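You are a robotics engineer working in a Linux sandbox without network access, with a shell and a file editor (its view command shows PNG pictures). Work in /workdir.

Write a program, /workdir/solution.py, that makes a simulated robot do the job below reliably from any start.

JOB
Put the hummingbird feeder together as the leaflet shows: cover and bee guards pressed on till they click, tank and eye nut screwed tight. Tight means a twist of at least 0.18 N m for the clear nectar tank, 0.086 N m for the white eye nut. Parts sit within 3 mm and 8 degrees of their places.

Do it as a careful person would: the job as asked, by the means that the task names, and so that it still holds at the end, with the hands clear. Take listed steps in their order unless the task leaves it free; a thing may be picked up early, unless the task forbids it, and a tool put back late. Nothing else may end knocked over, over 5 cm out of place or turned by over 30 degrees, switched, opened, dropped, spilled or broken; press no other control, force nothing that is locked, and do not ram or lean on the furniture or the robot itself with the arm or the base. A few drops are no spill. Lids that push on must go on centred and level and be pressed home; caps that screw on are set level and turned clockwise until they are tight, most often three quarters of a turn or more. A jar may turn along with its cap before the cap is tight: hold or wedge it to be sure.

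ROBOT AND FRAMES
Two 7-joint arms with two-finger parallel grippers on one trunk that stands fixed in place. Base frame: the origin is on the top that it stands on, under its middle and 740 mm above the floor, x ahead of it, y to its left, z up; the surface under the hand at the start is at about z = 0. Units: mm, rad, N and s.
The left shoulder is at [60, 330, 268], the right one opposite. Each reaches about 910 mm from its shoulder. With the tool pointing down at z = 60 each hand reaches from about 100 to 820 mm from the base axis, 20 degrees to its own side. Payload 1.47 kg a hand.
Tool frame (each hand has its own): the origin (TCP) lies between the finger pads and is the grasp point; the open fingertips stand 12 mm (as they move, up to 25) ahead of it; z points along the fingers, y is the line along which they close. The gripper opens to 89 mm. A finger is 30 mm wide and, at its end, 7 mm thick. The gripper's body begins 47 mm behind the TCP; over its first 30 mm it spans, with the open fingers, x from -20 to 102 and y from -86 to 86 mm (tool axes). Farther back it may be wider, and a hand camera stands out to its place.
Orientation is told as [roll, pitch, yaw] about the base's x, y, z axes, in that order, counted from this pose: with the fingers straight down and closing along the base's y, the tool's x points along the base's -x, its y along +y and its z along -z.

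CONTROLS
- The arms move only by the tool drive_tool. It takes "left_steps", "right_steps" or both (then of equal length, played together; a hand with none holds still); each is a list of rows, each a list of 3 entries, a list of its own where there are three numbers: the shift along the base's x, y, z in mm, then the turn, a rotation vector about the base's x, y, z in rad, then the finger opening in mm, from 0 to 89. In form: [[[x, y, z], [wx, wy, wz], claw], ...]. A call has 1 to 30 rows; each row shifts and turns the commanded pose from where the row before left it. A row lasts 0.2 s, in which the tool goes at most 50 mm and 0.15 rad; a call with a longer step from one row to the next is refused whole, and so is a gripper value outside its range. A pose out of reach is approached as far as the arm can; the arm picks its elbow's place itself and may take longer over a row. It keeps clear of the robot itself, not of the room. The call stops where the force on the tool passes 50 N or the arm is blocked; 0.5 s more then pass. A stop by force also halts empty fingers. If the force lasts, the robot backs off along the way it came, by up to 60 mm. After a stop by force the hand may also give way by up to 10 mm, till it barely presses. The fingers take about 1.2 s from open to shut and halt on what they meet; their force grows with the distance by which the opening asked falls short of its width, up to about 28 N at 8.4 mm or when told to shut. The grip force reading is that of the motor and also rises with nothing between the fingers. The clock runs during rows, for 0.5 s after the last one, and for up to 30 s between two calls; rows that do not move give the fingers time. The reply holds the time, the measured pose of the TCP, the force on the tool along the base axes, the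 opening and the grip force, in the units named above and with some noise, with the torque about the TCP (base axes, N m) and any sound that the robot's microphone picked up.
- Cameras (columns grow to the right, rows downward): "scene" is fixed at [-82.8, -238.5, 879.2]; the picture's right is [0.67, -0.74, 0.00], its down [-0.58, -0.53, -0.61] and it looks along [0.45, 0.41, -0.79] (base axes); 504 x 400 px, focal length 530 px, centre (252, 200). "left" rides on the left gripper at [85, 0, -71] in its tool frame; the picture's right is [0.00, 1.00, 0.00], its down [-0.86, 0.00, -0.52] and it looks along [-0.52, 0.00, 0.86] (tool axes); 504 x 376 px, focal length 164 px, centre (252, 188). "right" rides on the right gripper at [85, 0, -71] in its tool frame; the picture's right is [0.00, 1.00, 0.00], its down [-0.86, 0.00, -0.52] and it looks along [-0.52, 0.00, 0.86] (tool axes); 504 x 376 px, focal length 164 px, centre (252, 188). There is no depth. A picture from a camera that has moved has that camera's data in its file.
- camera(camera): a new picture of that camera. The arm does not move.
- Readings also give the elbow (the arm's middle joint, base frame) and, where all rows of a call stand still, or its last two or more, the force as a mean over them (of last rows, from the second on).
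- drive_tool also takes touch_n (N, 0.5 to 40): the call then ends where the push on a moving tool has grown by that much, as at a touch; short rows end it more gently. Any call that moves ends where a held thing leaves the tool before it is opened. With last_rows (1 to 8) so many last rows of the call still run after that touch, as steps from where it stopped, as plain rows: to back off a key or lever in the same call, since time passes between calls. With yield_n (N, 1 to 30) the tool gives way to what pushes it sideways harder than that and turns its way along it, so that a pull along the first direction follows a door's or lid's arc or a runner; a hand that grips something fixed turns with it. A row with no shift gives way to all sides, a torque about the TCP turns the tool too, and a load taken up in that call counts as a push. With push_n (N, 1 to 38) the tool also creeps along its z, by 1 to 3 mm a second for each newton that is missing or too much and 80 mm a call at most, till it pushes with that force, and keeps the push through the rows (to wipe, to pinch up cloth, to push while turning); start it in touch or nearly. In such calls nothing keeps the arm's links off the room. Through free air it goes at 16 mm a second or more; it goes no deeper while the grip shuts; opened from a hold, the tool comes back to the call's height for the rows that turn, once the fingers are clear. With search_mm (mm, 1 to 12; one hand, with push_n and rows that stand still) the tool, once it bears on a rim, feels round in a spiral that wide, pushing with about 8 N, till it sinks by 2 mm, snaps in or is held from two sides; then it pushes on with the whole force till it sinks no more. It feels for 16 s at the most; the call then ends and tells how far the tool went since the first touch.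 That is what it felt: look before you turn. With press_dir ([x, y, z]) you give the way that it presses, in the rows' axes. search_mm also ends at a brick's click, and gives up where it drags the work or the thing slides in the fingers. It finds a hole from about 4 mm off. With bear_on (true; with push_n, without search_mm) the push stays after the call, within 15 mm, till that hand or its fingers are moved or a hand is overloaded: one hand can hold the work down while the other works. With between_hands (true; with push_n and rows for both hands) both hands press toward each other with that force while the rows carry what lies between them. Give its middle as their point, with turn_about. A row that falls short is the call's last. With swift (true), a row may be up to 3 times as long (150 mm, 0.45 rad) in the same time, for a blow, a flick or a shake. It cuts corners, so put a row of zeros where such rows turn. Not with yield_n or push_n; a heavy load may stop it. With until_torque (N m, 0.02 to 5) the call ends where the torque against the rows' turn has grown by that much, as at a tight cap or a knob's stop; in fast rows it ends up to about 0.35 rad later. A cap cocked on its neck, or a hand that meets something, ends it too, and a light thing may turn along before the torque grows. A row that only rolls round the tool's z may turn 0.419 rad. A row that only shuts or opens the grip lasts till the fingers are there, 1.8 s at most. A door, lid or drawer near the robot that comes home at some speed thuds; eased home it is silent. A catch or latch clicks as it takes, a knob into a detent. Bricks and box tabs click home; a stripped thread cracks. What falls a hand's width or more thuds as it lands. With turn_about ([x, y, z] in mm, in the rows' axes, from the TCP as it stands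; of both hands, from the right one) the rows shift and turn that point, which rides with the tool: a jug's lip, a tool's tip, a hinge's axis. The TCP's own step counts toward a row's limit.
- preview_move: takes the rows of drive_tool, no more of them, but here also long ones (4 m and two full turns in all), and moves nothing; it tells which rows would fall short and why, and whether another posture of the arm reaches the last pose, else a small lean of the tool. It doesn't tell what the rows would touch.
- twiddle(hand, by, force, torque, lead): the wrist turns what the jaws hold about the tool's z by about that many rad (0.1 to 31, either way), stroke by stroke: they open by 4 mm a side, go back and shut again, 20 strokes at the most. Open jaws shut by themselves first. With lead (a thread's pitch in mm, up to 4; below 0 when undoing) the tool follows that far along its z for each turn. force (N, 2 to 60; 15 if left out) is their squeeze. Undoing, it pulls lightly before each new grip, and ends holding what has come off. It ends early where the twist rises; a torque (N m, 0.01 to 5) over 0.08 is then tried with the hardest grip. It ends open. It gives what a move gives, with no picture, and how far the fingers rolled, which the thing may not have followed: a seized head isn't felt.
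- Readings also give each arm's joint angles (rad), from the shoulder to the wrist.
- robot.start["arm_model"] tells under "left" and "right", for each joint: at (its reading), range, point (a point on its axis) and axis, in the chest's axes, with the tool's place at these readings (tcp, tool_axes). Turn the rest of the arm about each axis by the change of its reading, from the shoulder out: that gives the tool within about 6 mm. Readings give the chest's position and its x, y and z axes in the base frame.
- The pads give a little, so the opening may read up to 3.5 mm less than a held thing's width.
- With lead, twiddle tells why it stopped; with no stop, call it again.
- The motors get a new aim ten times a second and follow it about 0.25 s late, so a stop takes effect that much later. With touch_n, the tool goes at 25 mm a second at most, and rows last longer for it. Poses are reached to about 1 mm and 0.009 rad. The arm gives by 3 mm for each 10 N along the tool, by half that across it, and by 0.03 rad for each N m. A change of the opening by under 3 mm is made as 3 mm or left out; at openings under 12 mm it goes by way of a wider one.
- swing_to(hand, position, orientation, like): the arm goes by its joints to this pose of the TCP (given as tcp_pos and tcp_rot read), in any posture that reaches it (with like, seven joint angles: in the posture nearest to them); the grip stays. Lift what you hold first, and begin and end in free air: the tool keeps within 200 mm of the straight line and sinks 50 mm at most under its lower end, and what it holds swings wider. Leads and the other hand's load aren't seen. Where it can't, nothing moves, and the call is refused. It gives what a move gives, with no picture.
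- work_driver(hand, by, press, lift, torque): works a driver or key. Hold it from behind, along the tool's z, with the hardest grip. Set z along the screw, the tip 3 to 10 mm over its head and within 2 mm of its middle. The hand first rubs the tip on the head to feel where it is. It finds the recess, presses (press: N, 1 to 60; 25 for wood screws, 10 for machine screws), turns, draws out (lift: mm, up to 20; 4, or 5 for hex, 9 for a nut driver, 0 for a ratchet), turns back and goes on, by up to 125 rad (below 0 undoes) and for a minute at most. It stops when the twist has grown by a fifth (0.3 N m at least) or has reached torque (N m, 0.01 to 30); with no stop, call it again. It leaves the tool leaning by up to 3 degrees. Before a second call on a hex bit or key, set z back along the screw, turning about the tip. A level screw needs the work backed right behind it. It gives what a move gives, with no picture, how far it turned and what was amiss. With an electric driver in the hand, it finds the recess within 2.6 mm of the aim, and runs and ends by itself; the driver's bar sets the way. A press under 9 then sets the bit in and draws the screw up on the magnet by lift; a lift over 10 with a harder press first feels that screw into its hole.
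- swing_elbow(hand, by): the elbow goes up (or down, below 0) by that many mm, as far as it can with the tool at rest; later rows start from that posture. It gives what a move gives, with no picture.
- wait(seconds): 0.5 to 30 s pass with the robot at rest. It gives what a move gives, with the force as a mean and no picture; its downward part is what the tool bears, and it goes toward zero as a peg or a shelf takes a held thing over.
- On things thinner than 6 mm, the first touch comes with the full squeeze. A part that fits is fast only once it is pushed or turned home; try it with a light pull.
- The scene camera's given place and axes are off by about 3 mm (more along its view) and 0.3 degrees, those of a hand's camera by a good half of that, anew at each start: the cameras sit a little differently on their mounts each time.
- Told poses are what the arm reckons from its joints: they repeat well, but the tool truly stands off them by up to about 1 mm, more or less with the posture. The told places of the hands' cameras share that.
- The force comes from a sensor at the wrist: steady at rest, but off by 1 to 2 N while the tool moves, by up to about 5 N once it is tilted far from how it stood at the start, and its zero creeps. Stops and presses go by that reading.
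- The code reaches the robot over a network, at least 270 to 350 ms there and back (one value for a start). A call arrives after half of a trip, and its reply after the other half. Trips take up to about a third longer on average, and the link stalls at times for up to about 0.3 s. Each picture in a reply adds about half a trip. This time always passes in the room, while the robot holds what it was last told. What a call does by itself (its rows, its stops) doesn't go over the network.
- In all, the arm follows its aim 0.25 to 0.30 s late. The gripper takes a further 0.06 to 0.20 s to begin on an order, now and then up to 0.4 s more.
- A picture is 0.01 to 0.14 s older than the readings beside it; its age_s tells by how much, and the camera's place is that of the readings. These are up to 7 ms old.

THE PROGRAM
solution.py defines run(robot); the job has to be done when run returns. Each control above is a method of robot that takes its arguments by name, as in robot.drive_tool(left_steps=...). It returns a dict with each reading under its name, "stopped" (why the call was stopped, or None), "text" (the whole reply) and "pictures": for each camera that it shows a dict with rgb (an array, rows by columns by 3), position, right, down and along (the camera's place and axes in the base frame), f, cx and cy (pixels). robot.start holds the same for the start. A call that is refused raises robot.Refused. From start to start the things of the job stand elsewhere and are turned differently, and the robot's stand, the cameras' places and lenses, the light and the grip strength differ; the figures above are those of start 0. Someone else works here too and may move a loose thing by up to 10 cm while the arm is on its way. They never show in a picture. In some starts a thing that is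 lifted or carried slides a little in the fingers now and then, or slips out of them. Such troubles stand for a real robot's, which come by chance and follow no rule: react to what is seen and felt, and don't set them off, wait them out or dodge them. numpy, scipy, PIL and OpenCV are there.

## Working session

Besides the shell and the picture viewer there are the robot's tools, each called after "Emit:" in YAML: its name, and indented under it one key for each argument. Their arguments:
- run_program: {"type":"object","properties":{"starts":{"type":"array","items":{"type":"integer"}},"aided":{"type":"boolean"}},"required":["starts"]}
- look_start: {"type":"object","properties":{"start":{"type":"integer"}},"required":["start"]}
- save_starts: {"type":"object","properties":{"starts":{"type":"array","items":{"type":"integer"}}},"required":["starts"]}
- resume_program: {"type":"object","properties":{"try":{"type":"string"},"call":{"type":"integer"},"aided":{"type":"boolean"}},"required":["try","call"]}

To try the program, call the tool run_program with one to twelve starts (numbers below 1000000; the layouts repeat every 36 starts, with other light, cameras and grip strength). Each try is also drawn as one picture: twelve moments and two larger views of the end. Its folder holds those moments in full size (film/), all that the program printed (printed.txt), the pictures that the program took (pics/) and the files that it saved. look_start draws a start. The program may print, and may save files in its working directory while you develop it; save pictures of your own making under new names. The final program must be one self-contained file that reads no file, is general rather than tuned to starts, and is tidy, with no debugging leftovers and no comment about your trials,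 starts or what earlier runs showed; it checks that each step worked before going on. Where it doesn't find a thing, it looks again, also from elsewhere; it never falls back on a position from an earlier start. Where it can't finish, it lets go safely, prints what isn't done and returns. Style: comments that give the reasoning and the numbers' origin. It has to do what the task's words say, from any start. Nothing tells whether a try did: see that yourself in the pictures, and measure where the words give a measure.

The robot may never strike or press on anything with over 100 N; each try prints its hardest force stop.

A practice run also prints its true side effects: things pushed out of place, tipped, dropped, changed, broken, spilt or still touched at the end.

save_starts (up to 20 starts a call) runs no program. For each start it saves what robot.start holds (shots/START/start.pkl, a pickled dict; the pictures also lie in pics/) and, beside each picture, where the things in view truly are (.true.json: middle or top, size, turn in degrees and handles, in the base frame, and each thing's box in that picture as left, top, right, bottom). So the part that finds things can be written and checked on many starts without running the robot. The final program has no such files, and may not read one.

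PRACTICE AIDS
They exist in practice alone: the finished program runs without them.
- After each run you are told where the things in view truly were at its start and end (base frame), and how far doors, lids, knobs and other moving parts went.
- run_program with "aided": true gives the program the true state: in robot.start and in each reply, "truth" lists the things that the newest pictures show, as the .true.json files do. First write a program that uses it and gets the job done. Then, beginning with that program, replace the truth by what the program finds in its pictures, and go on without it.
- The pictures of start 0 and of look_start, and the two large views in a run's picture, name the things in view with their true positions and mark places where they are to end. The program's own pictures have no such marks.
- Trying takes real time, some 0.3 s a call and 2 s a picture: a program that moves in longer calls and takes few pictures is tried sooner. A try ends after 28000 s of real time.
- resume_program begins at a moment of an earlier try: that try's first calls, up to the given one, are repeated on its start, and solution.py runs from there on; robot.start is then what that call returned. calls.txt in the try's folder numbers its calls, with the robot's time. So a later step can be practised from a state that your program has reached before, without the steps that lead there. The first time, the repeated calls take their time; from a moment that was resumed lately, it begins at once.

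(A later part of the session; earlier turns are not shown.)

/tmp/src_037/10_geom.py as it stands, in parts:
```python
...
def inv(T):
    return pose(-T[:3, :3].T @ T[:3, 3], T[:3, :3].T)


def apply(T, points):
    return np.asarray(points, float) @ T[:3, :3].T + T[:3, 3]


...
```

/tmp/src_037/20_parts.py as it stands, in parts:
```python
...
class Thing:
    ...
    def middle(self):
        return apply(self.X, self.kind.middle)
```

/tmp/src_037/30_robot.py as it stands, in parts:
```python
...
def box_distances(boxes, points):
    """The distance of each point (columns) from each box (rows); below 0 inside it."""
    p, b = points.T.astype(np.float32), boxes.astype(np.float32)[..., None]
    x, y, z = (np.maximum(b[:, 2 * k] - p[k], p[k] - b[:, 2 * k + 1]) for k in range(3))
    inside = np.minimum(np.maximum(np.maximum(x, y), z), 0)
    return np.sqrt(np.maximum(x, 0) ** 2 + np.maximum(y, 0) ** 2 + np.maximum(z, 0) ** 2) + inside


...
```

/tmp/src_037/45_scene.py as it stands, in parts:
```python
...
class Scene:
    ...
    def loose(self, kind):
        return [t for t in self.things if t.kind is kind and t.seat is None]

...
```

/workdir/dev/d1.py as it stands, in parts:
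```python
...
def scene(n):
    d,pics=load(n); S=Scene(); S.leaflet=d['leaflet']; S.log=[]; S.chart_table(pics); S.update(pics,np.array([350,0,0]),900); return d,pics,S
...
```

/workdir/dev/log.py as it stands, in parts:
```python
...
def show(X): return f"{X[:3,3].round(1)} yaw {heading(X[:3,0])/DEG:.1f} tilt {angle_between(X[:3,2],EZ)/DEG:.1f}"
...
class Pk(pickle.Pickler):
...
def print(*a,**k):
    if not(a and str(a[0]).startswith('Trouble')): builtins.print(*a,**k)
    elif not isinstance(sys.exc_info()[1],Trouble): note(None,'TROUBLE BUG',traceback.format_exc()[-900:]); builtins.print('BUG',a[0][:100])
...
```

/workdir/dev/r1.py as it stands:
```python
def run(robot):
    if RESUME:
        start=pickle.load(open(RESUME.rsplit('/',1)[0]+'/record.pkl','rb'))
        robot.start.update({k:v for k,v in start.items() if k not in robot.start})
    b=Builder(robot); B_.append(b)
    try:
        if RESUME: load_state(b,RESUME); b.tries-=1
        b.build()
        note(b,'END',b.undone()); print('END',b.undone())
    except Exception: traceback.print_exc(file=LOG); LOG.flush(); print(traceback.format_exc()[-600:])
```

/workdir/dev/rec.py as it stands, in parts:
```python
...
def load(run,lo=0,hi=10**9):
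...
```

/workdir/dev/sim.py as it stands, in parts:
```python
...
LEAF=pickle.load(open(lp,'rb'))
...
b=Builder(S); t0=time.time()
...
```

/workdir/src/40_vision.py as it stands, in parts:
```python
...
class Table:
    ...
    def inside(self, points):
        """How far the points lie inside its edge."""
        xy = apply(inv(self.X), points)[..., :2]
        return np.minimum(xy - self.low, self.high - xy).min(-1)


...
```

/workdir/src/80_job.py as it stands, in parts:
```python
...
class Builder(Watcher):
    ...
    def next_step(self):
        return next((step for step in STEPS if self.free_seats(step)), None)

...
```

```bash
cd /workdir; grep -n "EVENT\|plan\|TROUBLE\|PUSH" /tmp/sim/34_21/notes.txt | tail -42 | head -16 | cut -c1-170; grep -n "EVENT\|plan\|TROUBLE\|PUSH" /tmp/sim/12_21/notes.txt | tail -48 | head -14 | cut -c1-170; cat > /tmp/x.py <<'EOF'
k=b.next_step().kind; t=b.scene.loose(k)[0]
print(show(t.X),'leaflet frame',apply(inv(LEAF),t.middle),'table',b.scene.table.inside(t.middle))
for u in b.scene.things:
    d=box_distances(u.kind.box,apply(inv(u.X),t.middle[None]))[0,0]
    if u is not t and d<90: print('  ',u.kind.name,u.middle,u.seat is not None,round(d))
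Pk(open('/tmp/b_%d.pkl'%N,'wb')).dump(([(t.kind,t.X,t.seat) for t in b.scene.things],b.scene.things.index(b.feeder),LEAF,b.scene.table.__dict__))
EOF
(X="exec(open('/tmp/x.py').read())" DROP=0.08 DIST=1 python3 dev/sim.py 34 21 | grep -v ^Trouble | cut -c1-200 > /tmp/o34.txt &  X="exec(open('/tmp/x.py').read())" DROP=0.08 DIST=1 python3 dev/sim.py 12 21 | grep -v ^Trouble| cut -c1-200 > /tmp/o12.txt; wait); cat /tmp/o34.txt /tmp/o12.txt
```

```text
72:#322 48s plan flower [254.8 -36.8  11.2] yaw 34.4 tilt 180.0 None
73:#327 52s plan flower [254.8 -36.8  11.2] yaw 34.4 tilt 180.0 None
74:#327 65s TROUBLE there is no way to take the flower
76:#327 69s plan flower [254.8 -36.8  11.2] yaw 34.4 tilt 180.0 None
77:#332 73s plan flower [254.8 -36.8  11.2] yaw 34.4 tilt 180.0 None
78:#332 84s TROUBLE there is no way to take the flower
80:#332 88s plan flower [254.8 -36.8  11.2] yaw 34.4 tilt 180.0 None
81:#338 92s plan flower [254.8 -36.8  11.2] yaw 34.4 tilt 180.0 None
82:#338 105s TROUBLE there is no way to take the flower
84:#338 109s plan flower [254.8 -36.8  11.2] yaw 34.4 tilt 180.0 None
85:#344 113s plan flower [254.8 -36.8  11.2] yaw 34.4 tilt 180.0 None
86:#344 124s TROUBLE there is no way to take the flower
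88:#344 128s plan flower [254.8 -36.8  11.2] yaw 34.4 tilt 180.0 None
89:#349 132s plan flower [254.8 -36.8  11.2] yaw 34.4 tilt 180.0 None
90:#349 143s TROUBLE there is no way to take the flower
92:#349 147s plan flower [254.8 -36.8  11.2] yaw 34.4 tilt 180.0 None
85:#402 25s plan bee guard [ 497.3 -499.2    0. ] yaw -19.4 tilt 0.0 right Seat cost 0.86 w 16.0 lean 0>0 to [ 394. -244.   39.]
89:#422 38s plan bee guard [ 302. -673.    0.] yaw -164.0 tilt 0.0 right Seat cost 0.86 w 16.0 lean 0>0 to [ 459. -238.   39.]
91:#427 39s plan bee guard [ 302. -673.    0.] yaw -164.0 tilt 0.0 right Seat cost 0.86 w 16.0 lean 0>0 to [ 459. -238.   39.]
95:#448 52s plan bee guard [ 101. -415.    0.] yaw -130.0 tilt 0.0 None
96:#461 65s plan bee guard [ 101. -415.    0.] yaw -130.0 tilt 0.0 None
97:#461 71s TROUBLE there is no way to take the bee guard
99:#461 84s plan bee guard [ 101. -415.    0.] yaw -130.0 tilt 0.0 None
100:#467 97s plan bee guard [ 101. -415.    0.] yaw -130.0 tilt 0.0 None
101:#467 102s TROUBLE there is no way to take the bee guard
103:#467 115s plan bee guard [ 101. -415.    0.] yaw -130.0 tilt 0.0 None
104:#473 129s plan bee guard [ 101. -415.    0.] yaw -130.0 tilt 0.0 None
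105:#473 134s TROUBLE there is no way to take the bee guard
107:#473 147s plan bee guard [ 101. -415.    0.] yaw -130.0 tilt 0.0 None
108:#479 161s plan bee guard [ 101. -415.    0.] yaw -130.0 tilt 0.0 None
34 21 FAILED flower 402 calls 305s aside 2 | ['moved perch [306.  50.   8.]', 'drop flower', 'HIT 234 right -1.58 50.00', 'drop flower'] ['the grip on the perch failed', 'the flower has slipped out', 
[254.8 -36.8  11.2] yaw 34.4 tilt 180.0 leaflet frame [-300.74   18.96    5.81] table 334.2575122847919
   covered basin [345.  -72.   23.5] False 13
   perch [267.34 -27.16  29.  ] True 11
   flower [ 322.   -111.84   33.6 ] True 88
12 21 FAILED bee guard 565 calls 463s aside 2 | ['draw', 'drop perch', 'drop flower', 'HIT 288 right -1.48 50.00', 'moved bee guard [ 497. -499.    8.]'] ['the grip on the bee guard failed', 'there is
[ 101. -415.    0.] yaw -130.0 tilt 0.0 leaflet frame [-450.99  -39.23    7.43] table 184.00916870354268
```

```bash
cd /workdir; grep "plan bee\|inspect bee" runs/033_start12/notes.txt | cut -c1-170; grep -l "101.0" shots/12/pics/*.true.json; python3 - <<'EOF'
import json,glob
for f in glob.glob('/workdir/shots/12/pics/*.true.json'):
    for t in json.load(open(f))['things']:
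        if 'guard' in t['name']: print(t['name'],t['centre'])
EOF
grep -h "plan bee" /tmp/sim/12_*/notes.txt | grep "101\.\| -415" | cut -c1-150 | sort | uniq | head; ls -d /tmp/sim/12_*
```

```text
#343 449s plan bee guard [ 153.1 -306.8    0. ] yaw -8.1 tilt 0.1 right Spot cost 3.93 w 16.0 lean 38>38 to [300.  80.   0.]
#373 473s inspect bee guard True [ 156.6 -306.8    0. ] yaw -18.4 tilt 0.1 (0.75, 1.0, 2) 19
#373 474s plan bee guard [ 156.6 -306.8    0. ] yaw -18.4 tilt 0.1 right Spot cost 3.51 w 16.0 lean 38>38 to [300.  80.   0.]
#393 500s plan bee guard [300.   80.4  -0.1] yaw 60.0 tilt 0.1 right Seat cost 0.85 w 16.0 lean 0>0 to [ 485. -170.   39.]
#398 506s inspect bee guard True [299.7  81.    0. ] yaw 1.3 tilt 0.1 (0.79, 1.0, 2) 19
#398 506s plan bee guard [299.7  81.    0. ] yaw 1.3 tilt 0.1 right Seat cost 0.85 w 16.0 lean 0>0 to [ 485. -170.   39.]
#434 569s plan bee guard [ 486.3 -579.3    0. ] yaw -5.5 tilt 0.1 right Seat cost 0.85 w 16.0 lean 0>0 to [ 419. -244.   39.]
#439 574s inspect bee guard True [ 485.9 -579.4    0. ] yaw -4.5 tilt 0.3 (0.84, 0.99, 2) 19
#439 574s plan bee guard [ 485.9 -579.4    0. ] yaw -4.5 tilt 0.3 right Seat cost 0.85 w 16.0 lean 0>0 to [ 419. -244.   39.]
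#461 618s plan bee guard [ 100.5 -415.6    0. ] yaw 26.5 tilt 0.2 right Spot cost 4.01 w 16.0 lean 37>38 to [ 380. -500.    0.]
#491 655s inspect bee guard True [ 100.3 -414.9    0. ] yaw 30.5 tilt 0.1 (0.82, 0.97, 2) 19
#491 656s plan bee guard [ 100.3 -414.9    0. ] yaw 30.5 tilt 0.1 right Spot cost 3.96 w 16.0 lean 37>38 to [ 380. -500.    0.]
#514 692s plan bee guard [ 379.9 -500.5    0.8] yaw 150.2 tilt 0.1 right Seat cost 0.87 w 16.0 lean 0>0 to [ 479. -240.   39.]
#519 697s inspect bee guard True [ 380.4 -500.     0. ] yaw -1.4 tilt 0.3 (0.82, 0.99, 2) 19
#519 697s plan bee guard [ 380.4 -500.     0. ] yaw -1.4 tilt 0.3 right Seat cost 0.86 w 16.0 lean 0>0 to [ 479. -240.   39.]
#547 742s plan bee guard [ 301.  -673.6    0. ] yaw -32.4 tilt 0.3 right Seat cost 0.86 w 16.0 lean 0>0 to [ 411. -181.   39.]
#552 748s inspect bee guard True [ 301.  -673.6    0.1] yaw -29.3 tilt 0.7 (0.82, 0.98, 2) 19
#552 748s plan bee guard [ 301.  -673.6    0.1] yaw -29.3 tilt 0.7 right Seat cost 0.86 w 16.0 lean 1>0 to [ 411. -181.   39.]
shots/12/pics/000_left.true.json
shots/12/pics/000_right.true.json
shots/12/pics/000_scene.true.json
yellow bee guard [302.0, -673.0, 8.0]
yellow bee guard [487.0, -579.0, 8.0]
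yellow bee guard [157.0, -307.0, 8.0]
yellow bee guard [101.0, -415.0, 8.0]
yellow bee guard [302.0, -673.0, 8.0]
yellow bee guard [487.0, -579.0, 8.0]
yellow bee guard [157.0, -307.0, 8.0]
yellow bee guard [101.0, -415.0, 8.0]
yellow bee guard [302.0, -673.0, 8.0]
yellow bee guard [487.0, -579.0, 8.0]
yellow bee guard [157.0, -307.0, 8.0]
yellow bee guard [101.0, -415.0, 8.0]
#400 47s plan bee guard [ 101. -415.    0.] yaw -130.0 tilt 0.0 None
#413 57s plan bee guard [ 101. -415.    0.] yaw -130.0 tilt 0.0 None
#444 65s plan bee guard [ 101. -415.    0.] yaw -130.0 tilt 0.0 right Spot cost 3.94 w 16.0 lean 38>38 to [ 360. -640.    0.]
#448 51s plan bee guard [ 101. -415.    0.] yaw -130.0 tilt 0.0 None
#461 64s plan bee guard [ 101. -415.    0.] yaw -130.0 tilt 0.0 None
#461 81s plan bee guard [ 101. -415.    0.] yaw -130.0 tilt 0.0 None
#467 111s plan bee guard [ 101. -415.    0.] yaw -130.0 tilt 0.0 None
#467 93s plan bee guard [ 101. -415.    0.] yaw -130.0 tilt 0.0 None
#472 67s plan bee guard [ 101. -415.    0.] yaw -130.0 tilt 0.0 right Spot cost 3.94 w 16.0 lean 38>38 to [ 360. -640.    0.]
#473 123s plan bee guard [ 101. -415.    0.] yaw -130.0 tilt 0.0 None
/tmp/sim/12_0
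/tmp/sim/12_21
```

```bash
cd /workdir; ls; wc -l src/*.py; cat mk.sh; ls runs | tail -8
```

```text
__pycache__
dev
mk.sh
mont.py
pics
runs
shots
solution.py
src
src_c5
start0
v
   194 src/10_geom.py
   196 src/20_parts.py
   222 src/30_robot.py
   380 src/40_vision.py
   275 src/45_scene.py
   101 src/50_rig.py
   446 src/60_plan.py
   167 src/70_move.py
   237 src/75_look.py
   717 src/80_job.py
     7 src/90_run.py
  2942 total
#!/bin/sh
# ./mk.sh [runs/NNN_startS/state_CALL.pkl]   (dev build with logging)
cd /workdir && (cat src/[1-8]*.py dev/log.py; if [ -n "$1" ]; then echo "RESUME='/workdir/$1'"; else echo "RESUME=None"; fi; cat dev/r1.py) > solution.py && python3 -m py_compile solution.py
037_start2
037_start32
037_start34
037_start35
037_start4
037_start8
038_start34
039_start8
```

```bash
cd /workdir; cat src/60_plan.py
```

```text
# ======================================================================================
# Planning: what is in the way, how to get past it and how to take hold of a part
# ======================================================================================

FAR = 40.0          # gaps wider than this are not worked out
ROOMY = np.array([14.0, 20.0])      # the gaps that the hand and the arm keep on their way
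RAILING = 240.0     # the railing and its posts stand about 260 mm behind the leaflet's foot
# The leaflet stands like a tent; this is its front and back.
TENT = Kind("leaflet", "paper", LEAFLET.solids + [box(150, 215, -210, 210, 0, 262)], 1, (0, 0, 0), [])


class Room:
    """All that one arm, its hand and its load have to keep clear of. fixed: the rest of the robot."""

    def __init__(self, arm, fixed, things, leaflet):
        self.arm, self.fixed, self.leaflet = arm, fixed, leaflet
        self.things = list(things) + [Thing(FOOT, pose(arm.shoulder * (1, side, 0))) for side in (1, -1)]
        if leaflet is not None:
            self.things.append(Thing(TENT, leaflet))
        self.middles = np.array([t.middle for t in self.things]).reshape(-1, 3)
        self.radii = np.array([t.kind.radius for t in self.things])

    def behind(self, points):
        """How far the points are from the railing."""
        return np.inf if self.leaflet is None else RAILING - apply(inv(self.leaflet), points)[..., 0]

    def gap(self, X, boxes):
        """The distance between boxes at pose X and the things or the railing."""
        to_local = inv(X)
        gap = min(FAR, np.min(self.behind(apply(X, box_corners(boxes)))))
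        near = box_distances(boxes, apply(to_local, self.middles)) < self.radii + FAR
        for k in np.nonzero(near.any(0))[0]:
            thing = self.things[k]
            cloud = apply(to_local @ thing.X, thing.kind.cloud)
            # The leaflet is measured less well than the parts, and its points lie farther apart.
            gap = min(gap, box_distances(boxes[near[:, k]], cloud).min() - 10 * (thing.kind is TENT))
        return float(gap)

    def hand_gap(self, T, opening, shut_to=None):
        """As gap, for the hand. Its body is known less exactly than its fingers, by 4 mm."""
        boxes = hand_boxes(opening, shut_to)
        boxes[-len(HAND_BOXES):] += (-4, 4) * 3
        return self.gap(T, boxes) if lowest(T, boxes) > 0.5 else -np.inf

    def arm_gap(self, T, opening, load=None):
        """The narrowest gap that the arm leaves to the robot and the room when its tool is at T.
        The elbow may stand a little otherwise than planned, so things are given 15 mm more."""
        q = self.arm.posture(T)
        if q is None:
            return -np.inf
        balls = self.arm.balls(q)
        links = balls[(LINK_OF >= 2) & (LINK_OF < 5)][2:]       # the first two sit on the shoulder
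        gaps = [(links[:, 2] - links[:, 3]).min() - 15, (self.behind(links[:, :3]) - links[:, 3]).min(),
                ball_gaps(balls, balls)[CAN_MEET].min(),
                ball_gaps(balls[(LINK_OF >= 2) & (LINK_OF <= 5)], self.fixed).min()]
        for k in np.nonzero((ball_gaps(links, np.c_[self.middles, self.radii]) < FAR + 15).any(0))[0]:
            cloud = apply(self.things[k].X, self.things[k].kind.cloud)
            gaps.append(ball_gaps(links, np.c_[cloud, np.zeros(len(cloud))]).min() - 15)
        # The robot keeps its fingers 8 mm farther off. Low on a foot's front, FOOT is more exact.
        body = np.r_[self.fixed, balls[LINK_OF <= 2]]
        body = body[(body[:, 2] > 100) | (body[:, 0] < 20)]
        shapes = [(T, finger_boxes(opening), 8)] + ([] if load is None else [(T @ inv(load.G), load.kind.box, 0)])
        for X, boxes, more in shapes:
            gaps.append((box_distances(boxes, apply(inv(X), body[:, :3])) - body[:, 3]).min() - more)
        return float(min(gaps))

    def gaps(self, T, opening, load=None):
        """The gaps of the hand, with what it holds, and of the arm."""
        gap = self.hand_gap(T, opening)
        if load is not None:
            X = T @ inv(load.G)
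            gap = min(gap, self.gap(X, load.kind.box), apply(X, load.kind.hull)[:, 2].min() + 2)
        return np.clip((gap, self.arm_gap(T, opening, load)), -10, FAR)

    def allows(self, T, opening, load=None):
        return bool((self.gaps(T, opening, load) >= ROOMY).all())


def span(a, b):
    """About how far any point of the hand goes between two polar poses (see Arm.polar)."""
    d = b - a
    return norm(d[:3] * ((a[1] + b[1]) / 2, 1, 1)) + 120 * abs(d[0] + d[3]) + 200 * norm(d[4:])


class Router:
    """Finds free ways from the tool pose start (in posture q) to goal, as lists of polar poses.
    A straight line between those is an arc about the shoulder, so it neither crosses the arm's
    foot nor winds up the last joint."""

    def __init__(self, room, start, q, goal, opening, load):
        self.room, self.arm, self.hand = room, room.arm, (opening, load)
        self.ends = [self.arm.polar(T, q if planned is None else planned)
                     for T, planned in ((T, self.arm.posture(T)) for T in (start, goal))]
        self.at_ends = [room.gaps(T, opening, load) for T in (start, goal)]
        self.wanted = ROOMY

    def reach(self, a, b):
        """The last free pose on the line from a to b. The way's ends may lie close to things;
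        from there on the gaps have to widen by 1 mm in 20."""
        length, done, step = span(a, b), 0.0, 8.0
        while done < length:
            v = a + (b - a) * min(1.0, (done + step) / length)
            least = np.min([self.wanted] + [gaps - 2 + 0.05 * span(v, end)
                                            for gaps, end in zip(self.at_ends, self.ends)], 0)
            gaps = self.room.gaps(self.arm.pose_at(*v), *self.hand)
            if (gaps < least).any():
                return a + (b - a) * done / length
            done, step = done + step, max(gaps.min(), 8.0)
        return b

    def free(self, *way):
        return all(self.reach(a, b) is b for a, b in zip(way, way[1:]))

    def climb(self, end, z):
        """The way from one end to height z: straight up, or first back along the fingers."""
        T = self.arm.pose_at(*end)
        for by in (0, 70, 150):
            via = self.arm.polar(backed(T, by))
            via[3] = end[3] + wrap(via[3] - end[3])
            way = [end, via, np.r_[via[:2], max(z, via[2]), via[3:]]]
            if self.free(*way):
                return way
        return None

    def plain_ways(self):
        """Straight if it is near, else up, over and down, the lowest first."""
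        a, b = self.ends
        if norm((b - a)[:3] * (a[1], 1, 1)) < 130 and self.free(a, b):
            yield [a, b]
        for z in max(a[2], b[2]) + np.array([0, 30, 70, 120, 180, 260]):
            first = self.climb(a, z)
            last = first and self.climb(b, z)
            if last and self.free(first[-1], last[-1]):
                yield first + last[::-1]

    def any_way(self, random):
        """Grows a tree of free lines from each end, toward random poses, till the two meet."""
        azimuths = sorted(end[0] for end in self.ends)
        low = np.array([azimuths[0] - 0.7, 150, 50, -2.5, -0.5, -0.5])
        high = np.array([azimuths[1] + 0.7, 650, 480, 2.5, 0.5, 0.5])
        trees = [[[end]] for end in self.ends]      # each branch is the whole way from its root

        def grow(tree, aim, loose):
            branch = min(tree, key=lambda way: span(way[-1], aim))
            aim = np.where(loose, aim, branch[-1]) if not loose.all() else aim
            tip = self.reach(branch[-1], aim)
            if tip is aim or span(branch[-1], tip) > 15:
                tree.append(branch + [tip])
                return tip
            return None

        for k in range(500):
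            tip = grow(trees[k % 2], random.uniform(low, high), random.random(6) < 0.6)
            if tip is not None and grow(trees[1 - k % 2], tip, np.ones(6, bool)) is tip:
                way, short = trees[0][-1] + trees[1][-1][-2::-1], [0]
                while short[-1] < len(way) - 1:     # leave out the corners that aren't needed
                    at = short[-1]
                    short.append(next((n for n in range(len(way) - 1, at + 1, -1)
                                       if self.free(way[at], way[n])), at + 1))
                return [way[n] for n in short]
        return None

    def ways(self):
        """The ways to try, each as a list of legs and each leg as a list of tool poses."""
        def found():
            yield from itertools.islice(self.plain_ways(), 3)
            for seed, more in enumerate((0, 12, 25)):
                self.wanted = ROOMY + (0, more)
                way = self.any_way(np.random.default_rng(seed))
                if way is None:
                    return
                yield way

        for way in found():
            legs = [np.linspace(a, b, 1 + math.ceil(span(a, b) / 45))[1:]
                    for a, b in zip(way, way[1:]) if span(a, b) > 0.01]
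            yield [[self.arm.pose_at(*v) for v in leg] for leg in legs or [way[-1:]]]


def lowest(T, boxes):
    return float((box_corners(boxes) @ T[2, :3]).min() + T[2, 3])


def backed(T, by):
    """The tool's pose T drawn back along its fingers."""
    return shifted(T, -by * T[:3, 2])


def open_for(width):
    """The opening that leaves 6 mm on each side of a part."""
    return min(89.0, width + 12)


class Grasps:
    """All ways to hold one kind of part: each grip, from each side in steps of 7.5 degrees, at
    several places on the pads. G is the tool's pose in the part's frame."""

    made = {}

    @classmethod
    def of(cls, kind):
        if kind not in cls.made:
            cls.made[kind] = cls(kind)
        return cls.made[kind]

    def __init__(self, kind):
        self.kind, self.checked = kind, {}
        rows = []
        ways = itertools.product(kind.grips, (1, -1), np.arange(48) * PI / 24)
        for (middle, axis, width, reach, cost), sign, angle in ways:
            y = sign * unit(axis)
            z = rot(y * angle) @ (-EZ if abs(y[2]) < 0.5 else EX)
            R = np.c_[np.cross(y, z), y, z]
            # The pad covers the grip by 4 mm at least; its middle, back from the tip, holds best.
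            edge = 11 + reach
            for across, depth in itertools.product((0, -5, 5, -9, 9, -edge, edge),
                                                   (4 - reach, 5, 7, 10, 15)):
                G = pose(np.array(middle) - R @ (across, 0, tip_z(width) - depth), R)
                rows.append((G, width, cost + (across / 12) ** 2 + 0.12 * max(0, 10 - depth)
                             + 0.004 * depth))
        self.G, self.width, self.cost = (np.array(x) for x in zip(*rows))
        self.tips = np.array([tip_z(w) for w in self.width])

    def fits(self, k):
        if k not in self.checked:
            self.checked[k] = clasps(self.kind, self.G[k], self.width[k])
        return self.checked[k]


def clasps(kind, G, width):
    """Whether nothing but the pads' faces touches the part when the hand holds it at G."""
    gaps = box_distances(hand_boxes(open_for(width), width + 3), apply(inv(G), kind.cloud)).min(1)
    return gaps.min() > 0.6


def lean_of(T):
    """The angle between the fingers and straight down."""
    return np.arccos(np.clip(-T[..., 2, 2], -1, 1))


LIFT = 22.0             # takes the tank out of its block
MAX_LEAN = 58 * DEG     # beyond it the wrist comes down to the table
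# The room that a hand needs to stand a lying nut up, in the nut's frame.
BEYOND_EYE = np.array([(-60.0, 60, -250, 250, 40, 210)])


class Seat:
    """A place in the feeder. entry: the height over it at which the part comes free.
    lean: how far the hand may lean there. screwed: the part is turned about the tool's axis."""

    def __init__(self, kind, X, entry, lean=25 * DEG, screwed=False, twins=True):
        self.X, self.entry, self.lean, self.screwed = X, entry, lean, screwed
        self.poses = [X @ S for S in (kind.spins(24) if twins else [np.eye(4)])]

    def bound(self, grasps):
        """For each grasp, the least that it can cost here."""
        lean = lean_of(grasps.G)
        usable = lean < self.lean
        if self.screwed:
            usable = (lean < DEG) & (np.linalg.norm(grasps.G[:, :2, 3], axis=1) < 0.1)
        return np.where(usable, (lean / (20 * DEG)) ** 2, np.inf)

    def options(self, G, width):
        """(Cost beyond the bound, the part's pose) for a hand that holds the part at G."""
        return [(0.0, X) for X in self.poses]


class Spot:
    """A place on the table, where the part is to lie with direction d pointing down."""

    entry, screwed = 12.0, False

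    def __init__(self, kind, d, xy):
        self.kind, self.xy = kind, xy
        self.lie = kind.lie_of(kind.lying(d, 0, xy))[0]
        self.downs = np.array([S[:3, :3] @ d for S in kind.spins(24)])

    def lean(self, G):
        """How far a hand that holds the part at G has to lean for it to lie so."""
        return math.acos(min(1.0, (self.downs @ G[:3, 2]).max()))

    def bound(self, grasps):
        lean = np.arccos(np.clip((grasps.G[:, :3, 2] @ self.downs.T).max(1), -1, 1))
        return (np.minimum(lean, MAX_LEAN) / (50 * DEG)) ** 2 + np.maximum(lean - MAX_LEAN, 0) * 2

    def options(self, G, width):
        """Where the hand can't turn a small part all the way, it lets go where the part will
        topple the rest, and a little over the table if the fingers would reach it first."""
        kind, small = self.kind, self.kind.radius < 35
        lie = self.downs[(self.downs @ G[:3, 2]).argmax()]
        lean, axis = angle_between(lie, G[:3, 2]), unit(np.cross(lie, G[:3, 2]))
        boxes, least = hand_boxes(open_for(width), width), max(0.0, lean - MAX_LEAN)
        best = (np.inf, None, None)
        for short in np.arange(least, min(lean, 86 * DEG) + 1e-6, 4 * DEG):
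            d, beyond = (rot(axis * a) @ lie for a in (short, short + 10 * DEG))
            if short > 0 and not (small and kind.falls_to(beyond) == self.lie):
                break
            drop = max(0.0, 2.0 - lowest(kind.lying(d, 0, self.xy) @ G, boxes))
            cost = 2 * (short - least) + drop * (1.5 if kind is NUT else 0.25)  # a nut is top-heavy
            if drop <= (15 if small else 0) and cost < best[0]:
                best = (cost, d, drop)
        cost, d, drop = best
        return [] if d is None else [(cost, shifted(kind.lying(d, k * PI / 12, self.xy), drop * EZ))
                                     for k in range(24)]


class Plan:
    """With which hand and grasp a part is taken (tool poses: pick, lifted) and where it is let go."""

    def __init__(self, cost, hand, G, width, poses, rest, goal):
        self.cost, self.hand, self.G, self.width = cost, hand, G, width
        (self.pick, self.lifted), self.rest, self.goal = poses, rest, goal


class Planner:
    """Searches the grasps of one part with one hand, from the most promising on.
    least: the narrowest gap that the fingers may leave to other things."""

    def __init__(self, room, hand, kind, least=1.0):
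        self.room, self.hand, self.kind, self.arm, self.least = room, hand, kind, room.arm, least
        self.reached, self.checks = {}, 0

    def arm_cost(self, poses):
        """The cost of the postures for poses, kept for others within a few mm and degrees."""
        key = np.round(np.array(poses)[:, :3, 1:] * (15, 15, 1 / 25)).astype(int).tobytes()
        if key not in self.reached:
            cost = 0.0
            for T in poses:
                q = self.arm.posture(T)
                if q is None:
                    cost = np.inf
                    break
                # Near a joint's end, stretched, or with a straight wrist, it moves less surely.
                cost = max(cost, 0.1 * (q[6] / 2.9) ** 2 + 0.8 * (q[6] / 2.9) ** 10
                           + 4 * max(0, q[3] - 2.9) + 2 * max(0, 1.1 - q[3])
                           + 2 * abs(q[4]) * max(0, 0.5 - abs(q[5])))
            self.reached[key] = cost
        return self.reached[key]

    def hand_cost(self, poses, width):
        """The cost of narrow gaps at these poses."""
        self.checks += 1
        cost = 0.0
        for T in poses:
            gap = self.room.hand_gap(T, open_for(width), width)
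            arm_gap = self.room.arm_gap(T, open_for(width)) if gap >= self.least else 0
            if arm_gap < 3:
                return np.inf
            cost = max(cost, 0.12 * (4 - gap), 0.07 * (25 - arm_gap))
        return cost

    def pick_cost(self, T, width):
        """The cost of the gaps when a part is taken at T, and the pose to which it is lifted:
        straight up, or back along the fingers where something overhangs them."""
        cost = self.hand_cost([T], width)
        for more, lifted in ((0, shifted(T, LIFT * EZ)), (0.3, backed(T, LIFT / math.cos(lean_of(T))))):
            more += self.hand_cost([lifted], width) if cost < np.inf else np.inf
            if more < np.inf:
                return max(cost, more), lifted
        return np.inf, None

    def pushes(self, X, way):
        """(Cost, tool pose) for the ways to stand the shut fingertips behind the part at X, 3 mm
        over the table and with a flat side toward it, and to push it that way."""
        ahead, boxes, cloud = unit(way), hand_boxes(0), apply(X, self.kind.cloud)
        leans = itertools.product((0, 0.3, -0.3, 0.6, -0.6, 0.9, -0.9), (0, 0.3, -0.3))
        for (aside, along), k in itertools.product(leans, range(4)):
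            R = rot(aside * ahead) @ rot(along * np.cross(EZ, ahead)) @ down(heading(way) + k * PI / 2)
            T = backed(pose(apply(X, self.kind.weight_at), R), tip_z(0) - 6)
            T[2, 3] += 3 - lowest(T, boxes)
            while box_distances(boxes, apply(inv(T), cloud)).min() < 4:
                T = shifted(T, -2 * ahead)
            poses = [shifted(T, 30 * EZ)] + [shifted(T, way * n / 3) for n in range(4)]
            cost = aside ** 2 + 2 * along ** 2 + self.arm_cost(poses[::2])
            if cost < np.inf:
                cost += self.hand_cost(poses, 0)
            if cost < np.inf:
                yield cost, T

    def best_rest(self, goal, G, width, below=np.inf, like=None):
        """The cheapest pose in which to leave the part at the goal: (cost, pose). It costs a
        little to differ from the pose like."""
        ranked = []
        for k, (cost, X) in enumerate(goal.options(G, width)):
            T = X @ G
            cost += self.arm_cost([T, shifted(T, (goal.entry + 45) * EZ)])
            if like is not None:
                cost += 0.5 * norm(rotvec(inv(like) @ X)) + 0.01 * norm((X - like)[:3, 3])
            if goal.screwed:        # wound up for a long first stroke
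                cost += 0.3 * abs(self.arm.polar(T)[3] - 2.2)
            elif isinstance(goal, Spot) and self.kind.fold == 1:
                # Left crosswise, it can be taken again with the hand either way round.
                cost += 0.3 * abs(math.cos(self.arm.polar(T)[3]))
            elif isinstance(goal, Spot) and self.kind is NUT and goal.lie > 0:
                cost += 1.5 * (self.room.gap(X, BEYOND_EYE) < 0)
            ranked.append((cost, k, X))
        best = (below, None)
        for cost, _, X in sorted(ranked):
            if cost >= best[0]:
                break
            cost += self.hand_cost([X @ G, shifted(X @ G, goal.entry * EZ)], width)
            if cost < best[0]:
                best = (cost, X)
        return best if best[1] is not None else (np.inf, None)

    def plan(self, X, goals, barred=()):
        """The cheapest plan from pose X to one of the goals (all of one type), or None.
        barred: tool poses at which the part is not to be taken again."""
        grasps, best = Grasps.of(self.kind), None
        picks = np.array([X @ S for S in self.kind.spins(24)])[:, None] @ grasps.G
        up = picks[..., 2, :]
        tips = (up[..., 3] + up[..., 2] * grasps.tips - 15 * np.abs(up[..., 0])
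                - (grasps.width / 2 + 13) * np.abs(up[..., 1]))
        lean = lean_of(picks)
        bounds = np.where((lean < MAX_LEAN) & (tips > 1.4),
                          (lean / (50 * DEG)) ** 2 + 0.15 * np.maximum(0, 2.5 - tips), np.inf)
        fixed = grasps.cost + goals[0].bound(grasps)
        total = fixed + bounds.min(0)
        for k in np.argsort(total):
            below = np.inf if best is None else best.cost - 0.03
            if total[k] >= below or self.checks > (6000 if best is None else 800):
                break
            if not grasps.fits(k):
                continue
            G, width = grasps.G[k], grasps.width[k]
            ranked = sorted((bounds[v, k] + self.arm_cost([T, backed(T, 70)]), v)
                            for v, T in enumerate(picks[:, k]) if bounds[v, k] < np.inf)
            if fixed[k] + ranked[0][0] >= below:
                continue
            cost, pick = below - fixed[k], None
            for least, v in ranked:
                T = picks[v, k]
                if least < cost and all(norm(rotvec(inv(B) @ T)) > 0.3 or norm((B - T)[:3, 3]) > 20 for B in barred):
                    more, lifted = self.pick_cost(T, width)
                    if least + more < cost:
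                        cost, pick = least + more, (T, lifted)
            if pick is None:
                continue
            for goal in goals:
                below = np.inf if best is None else best.cost
                more, rest = self.best_rest(goal, G, width, below - fixed[k] - cost)
                if rest is not None:
                    best = Plan(fixed[k] + cost + more, self.hand, G, width, pick, rest, goal)
        return best
```

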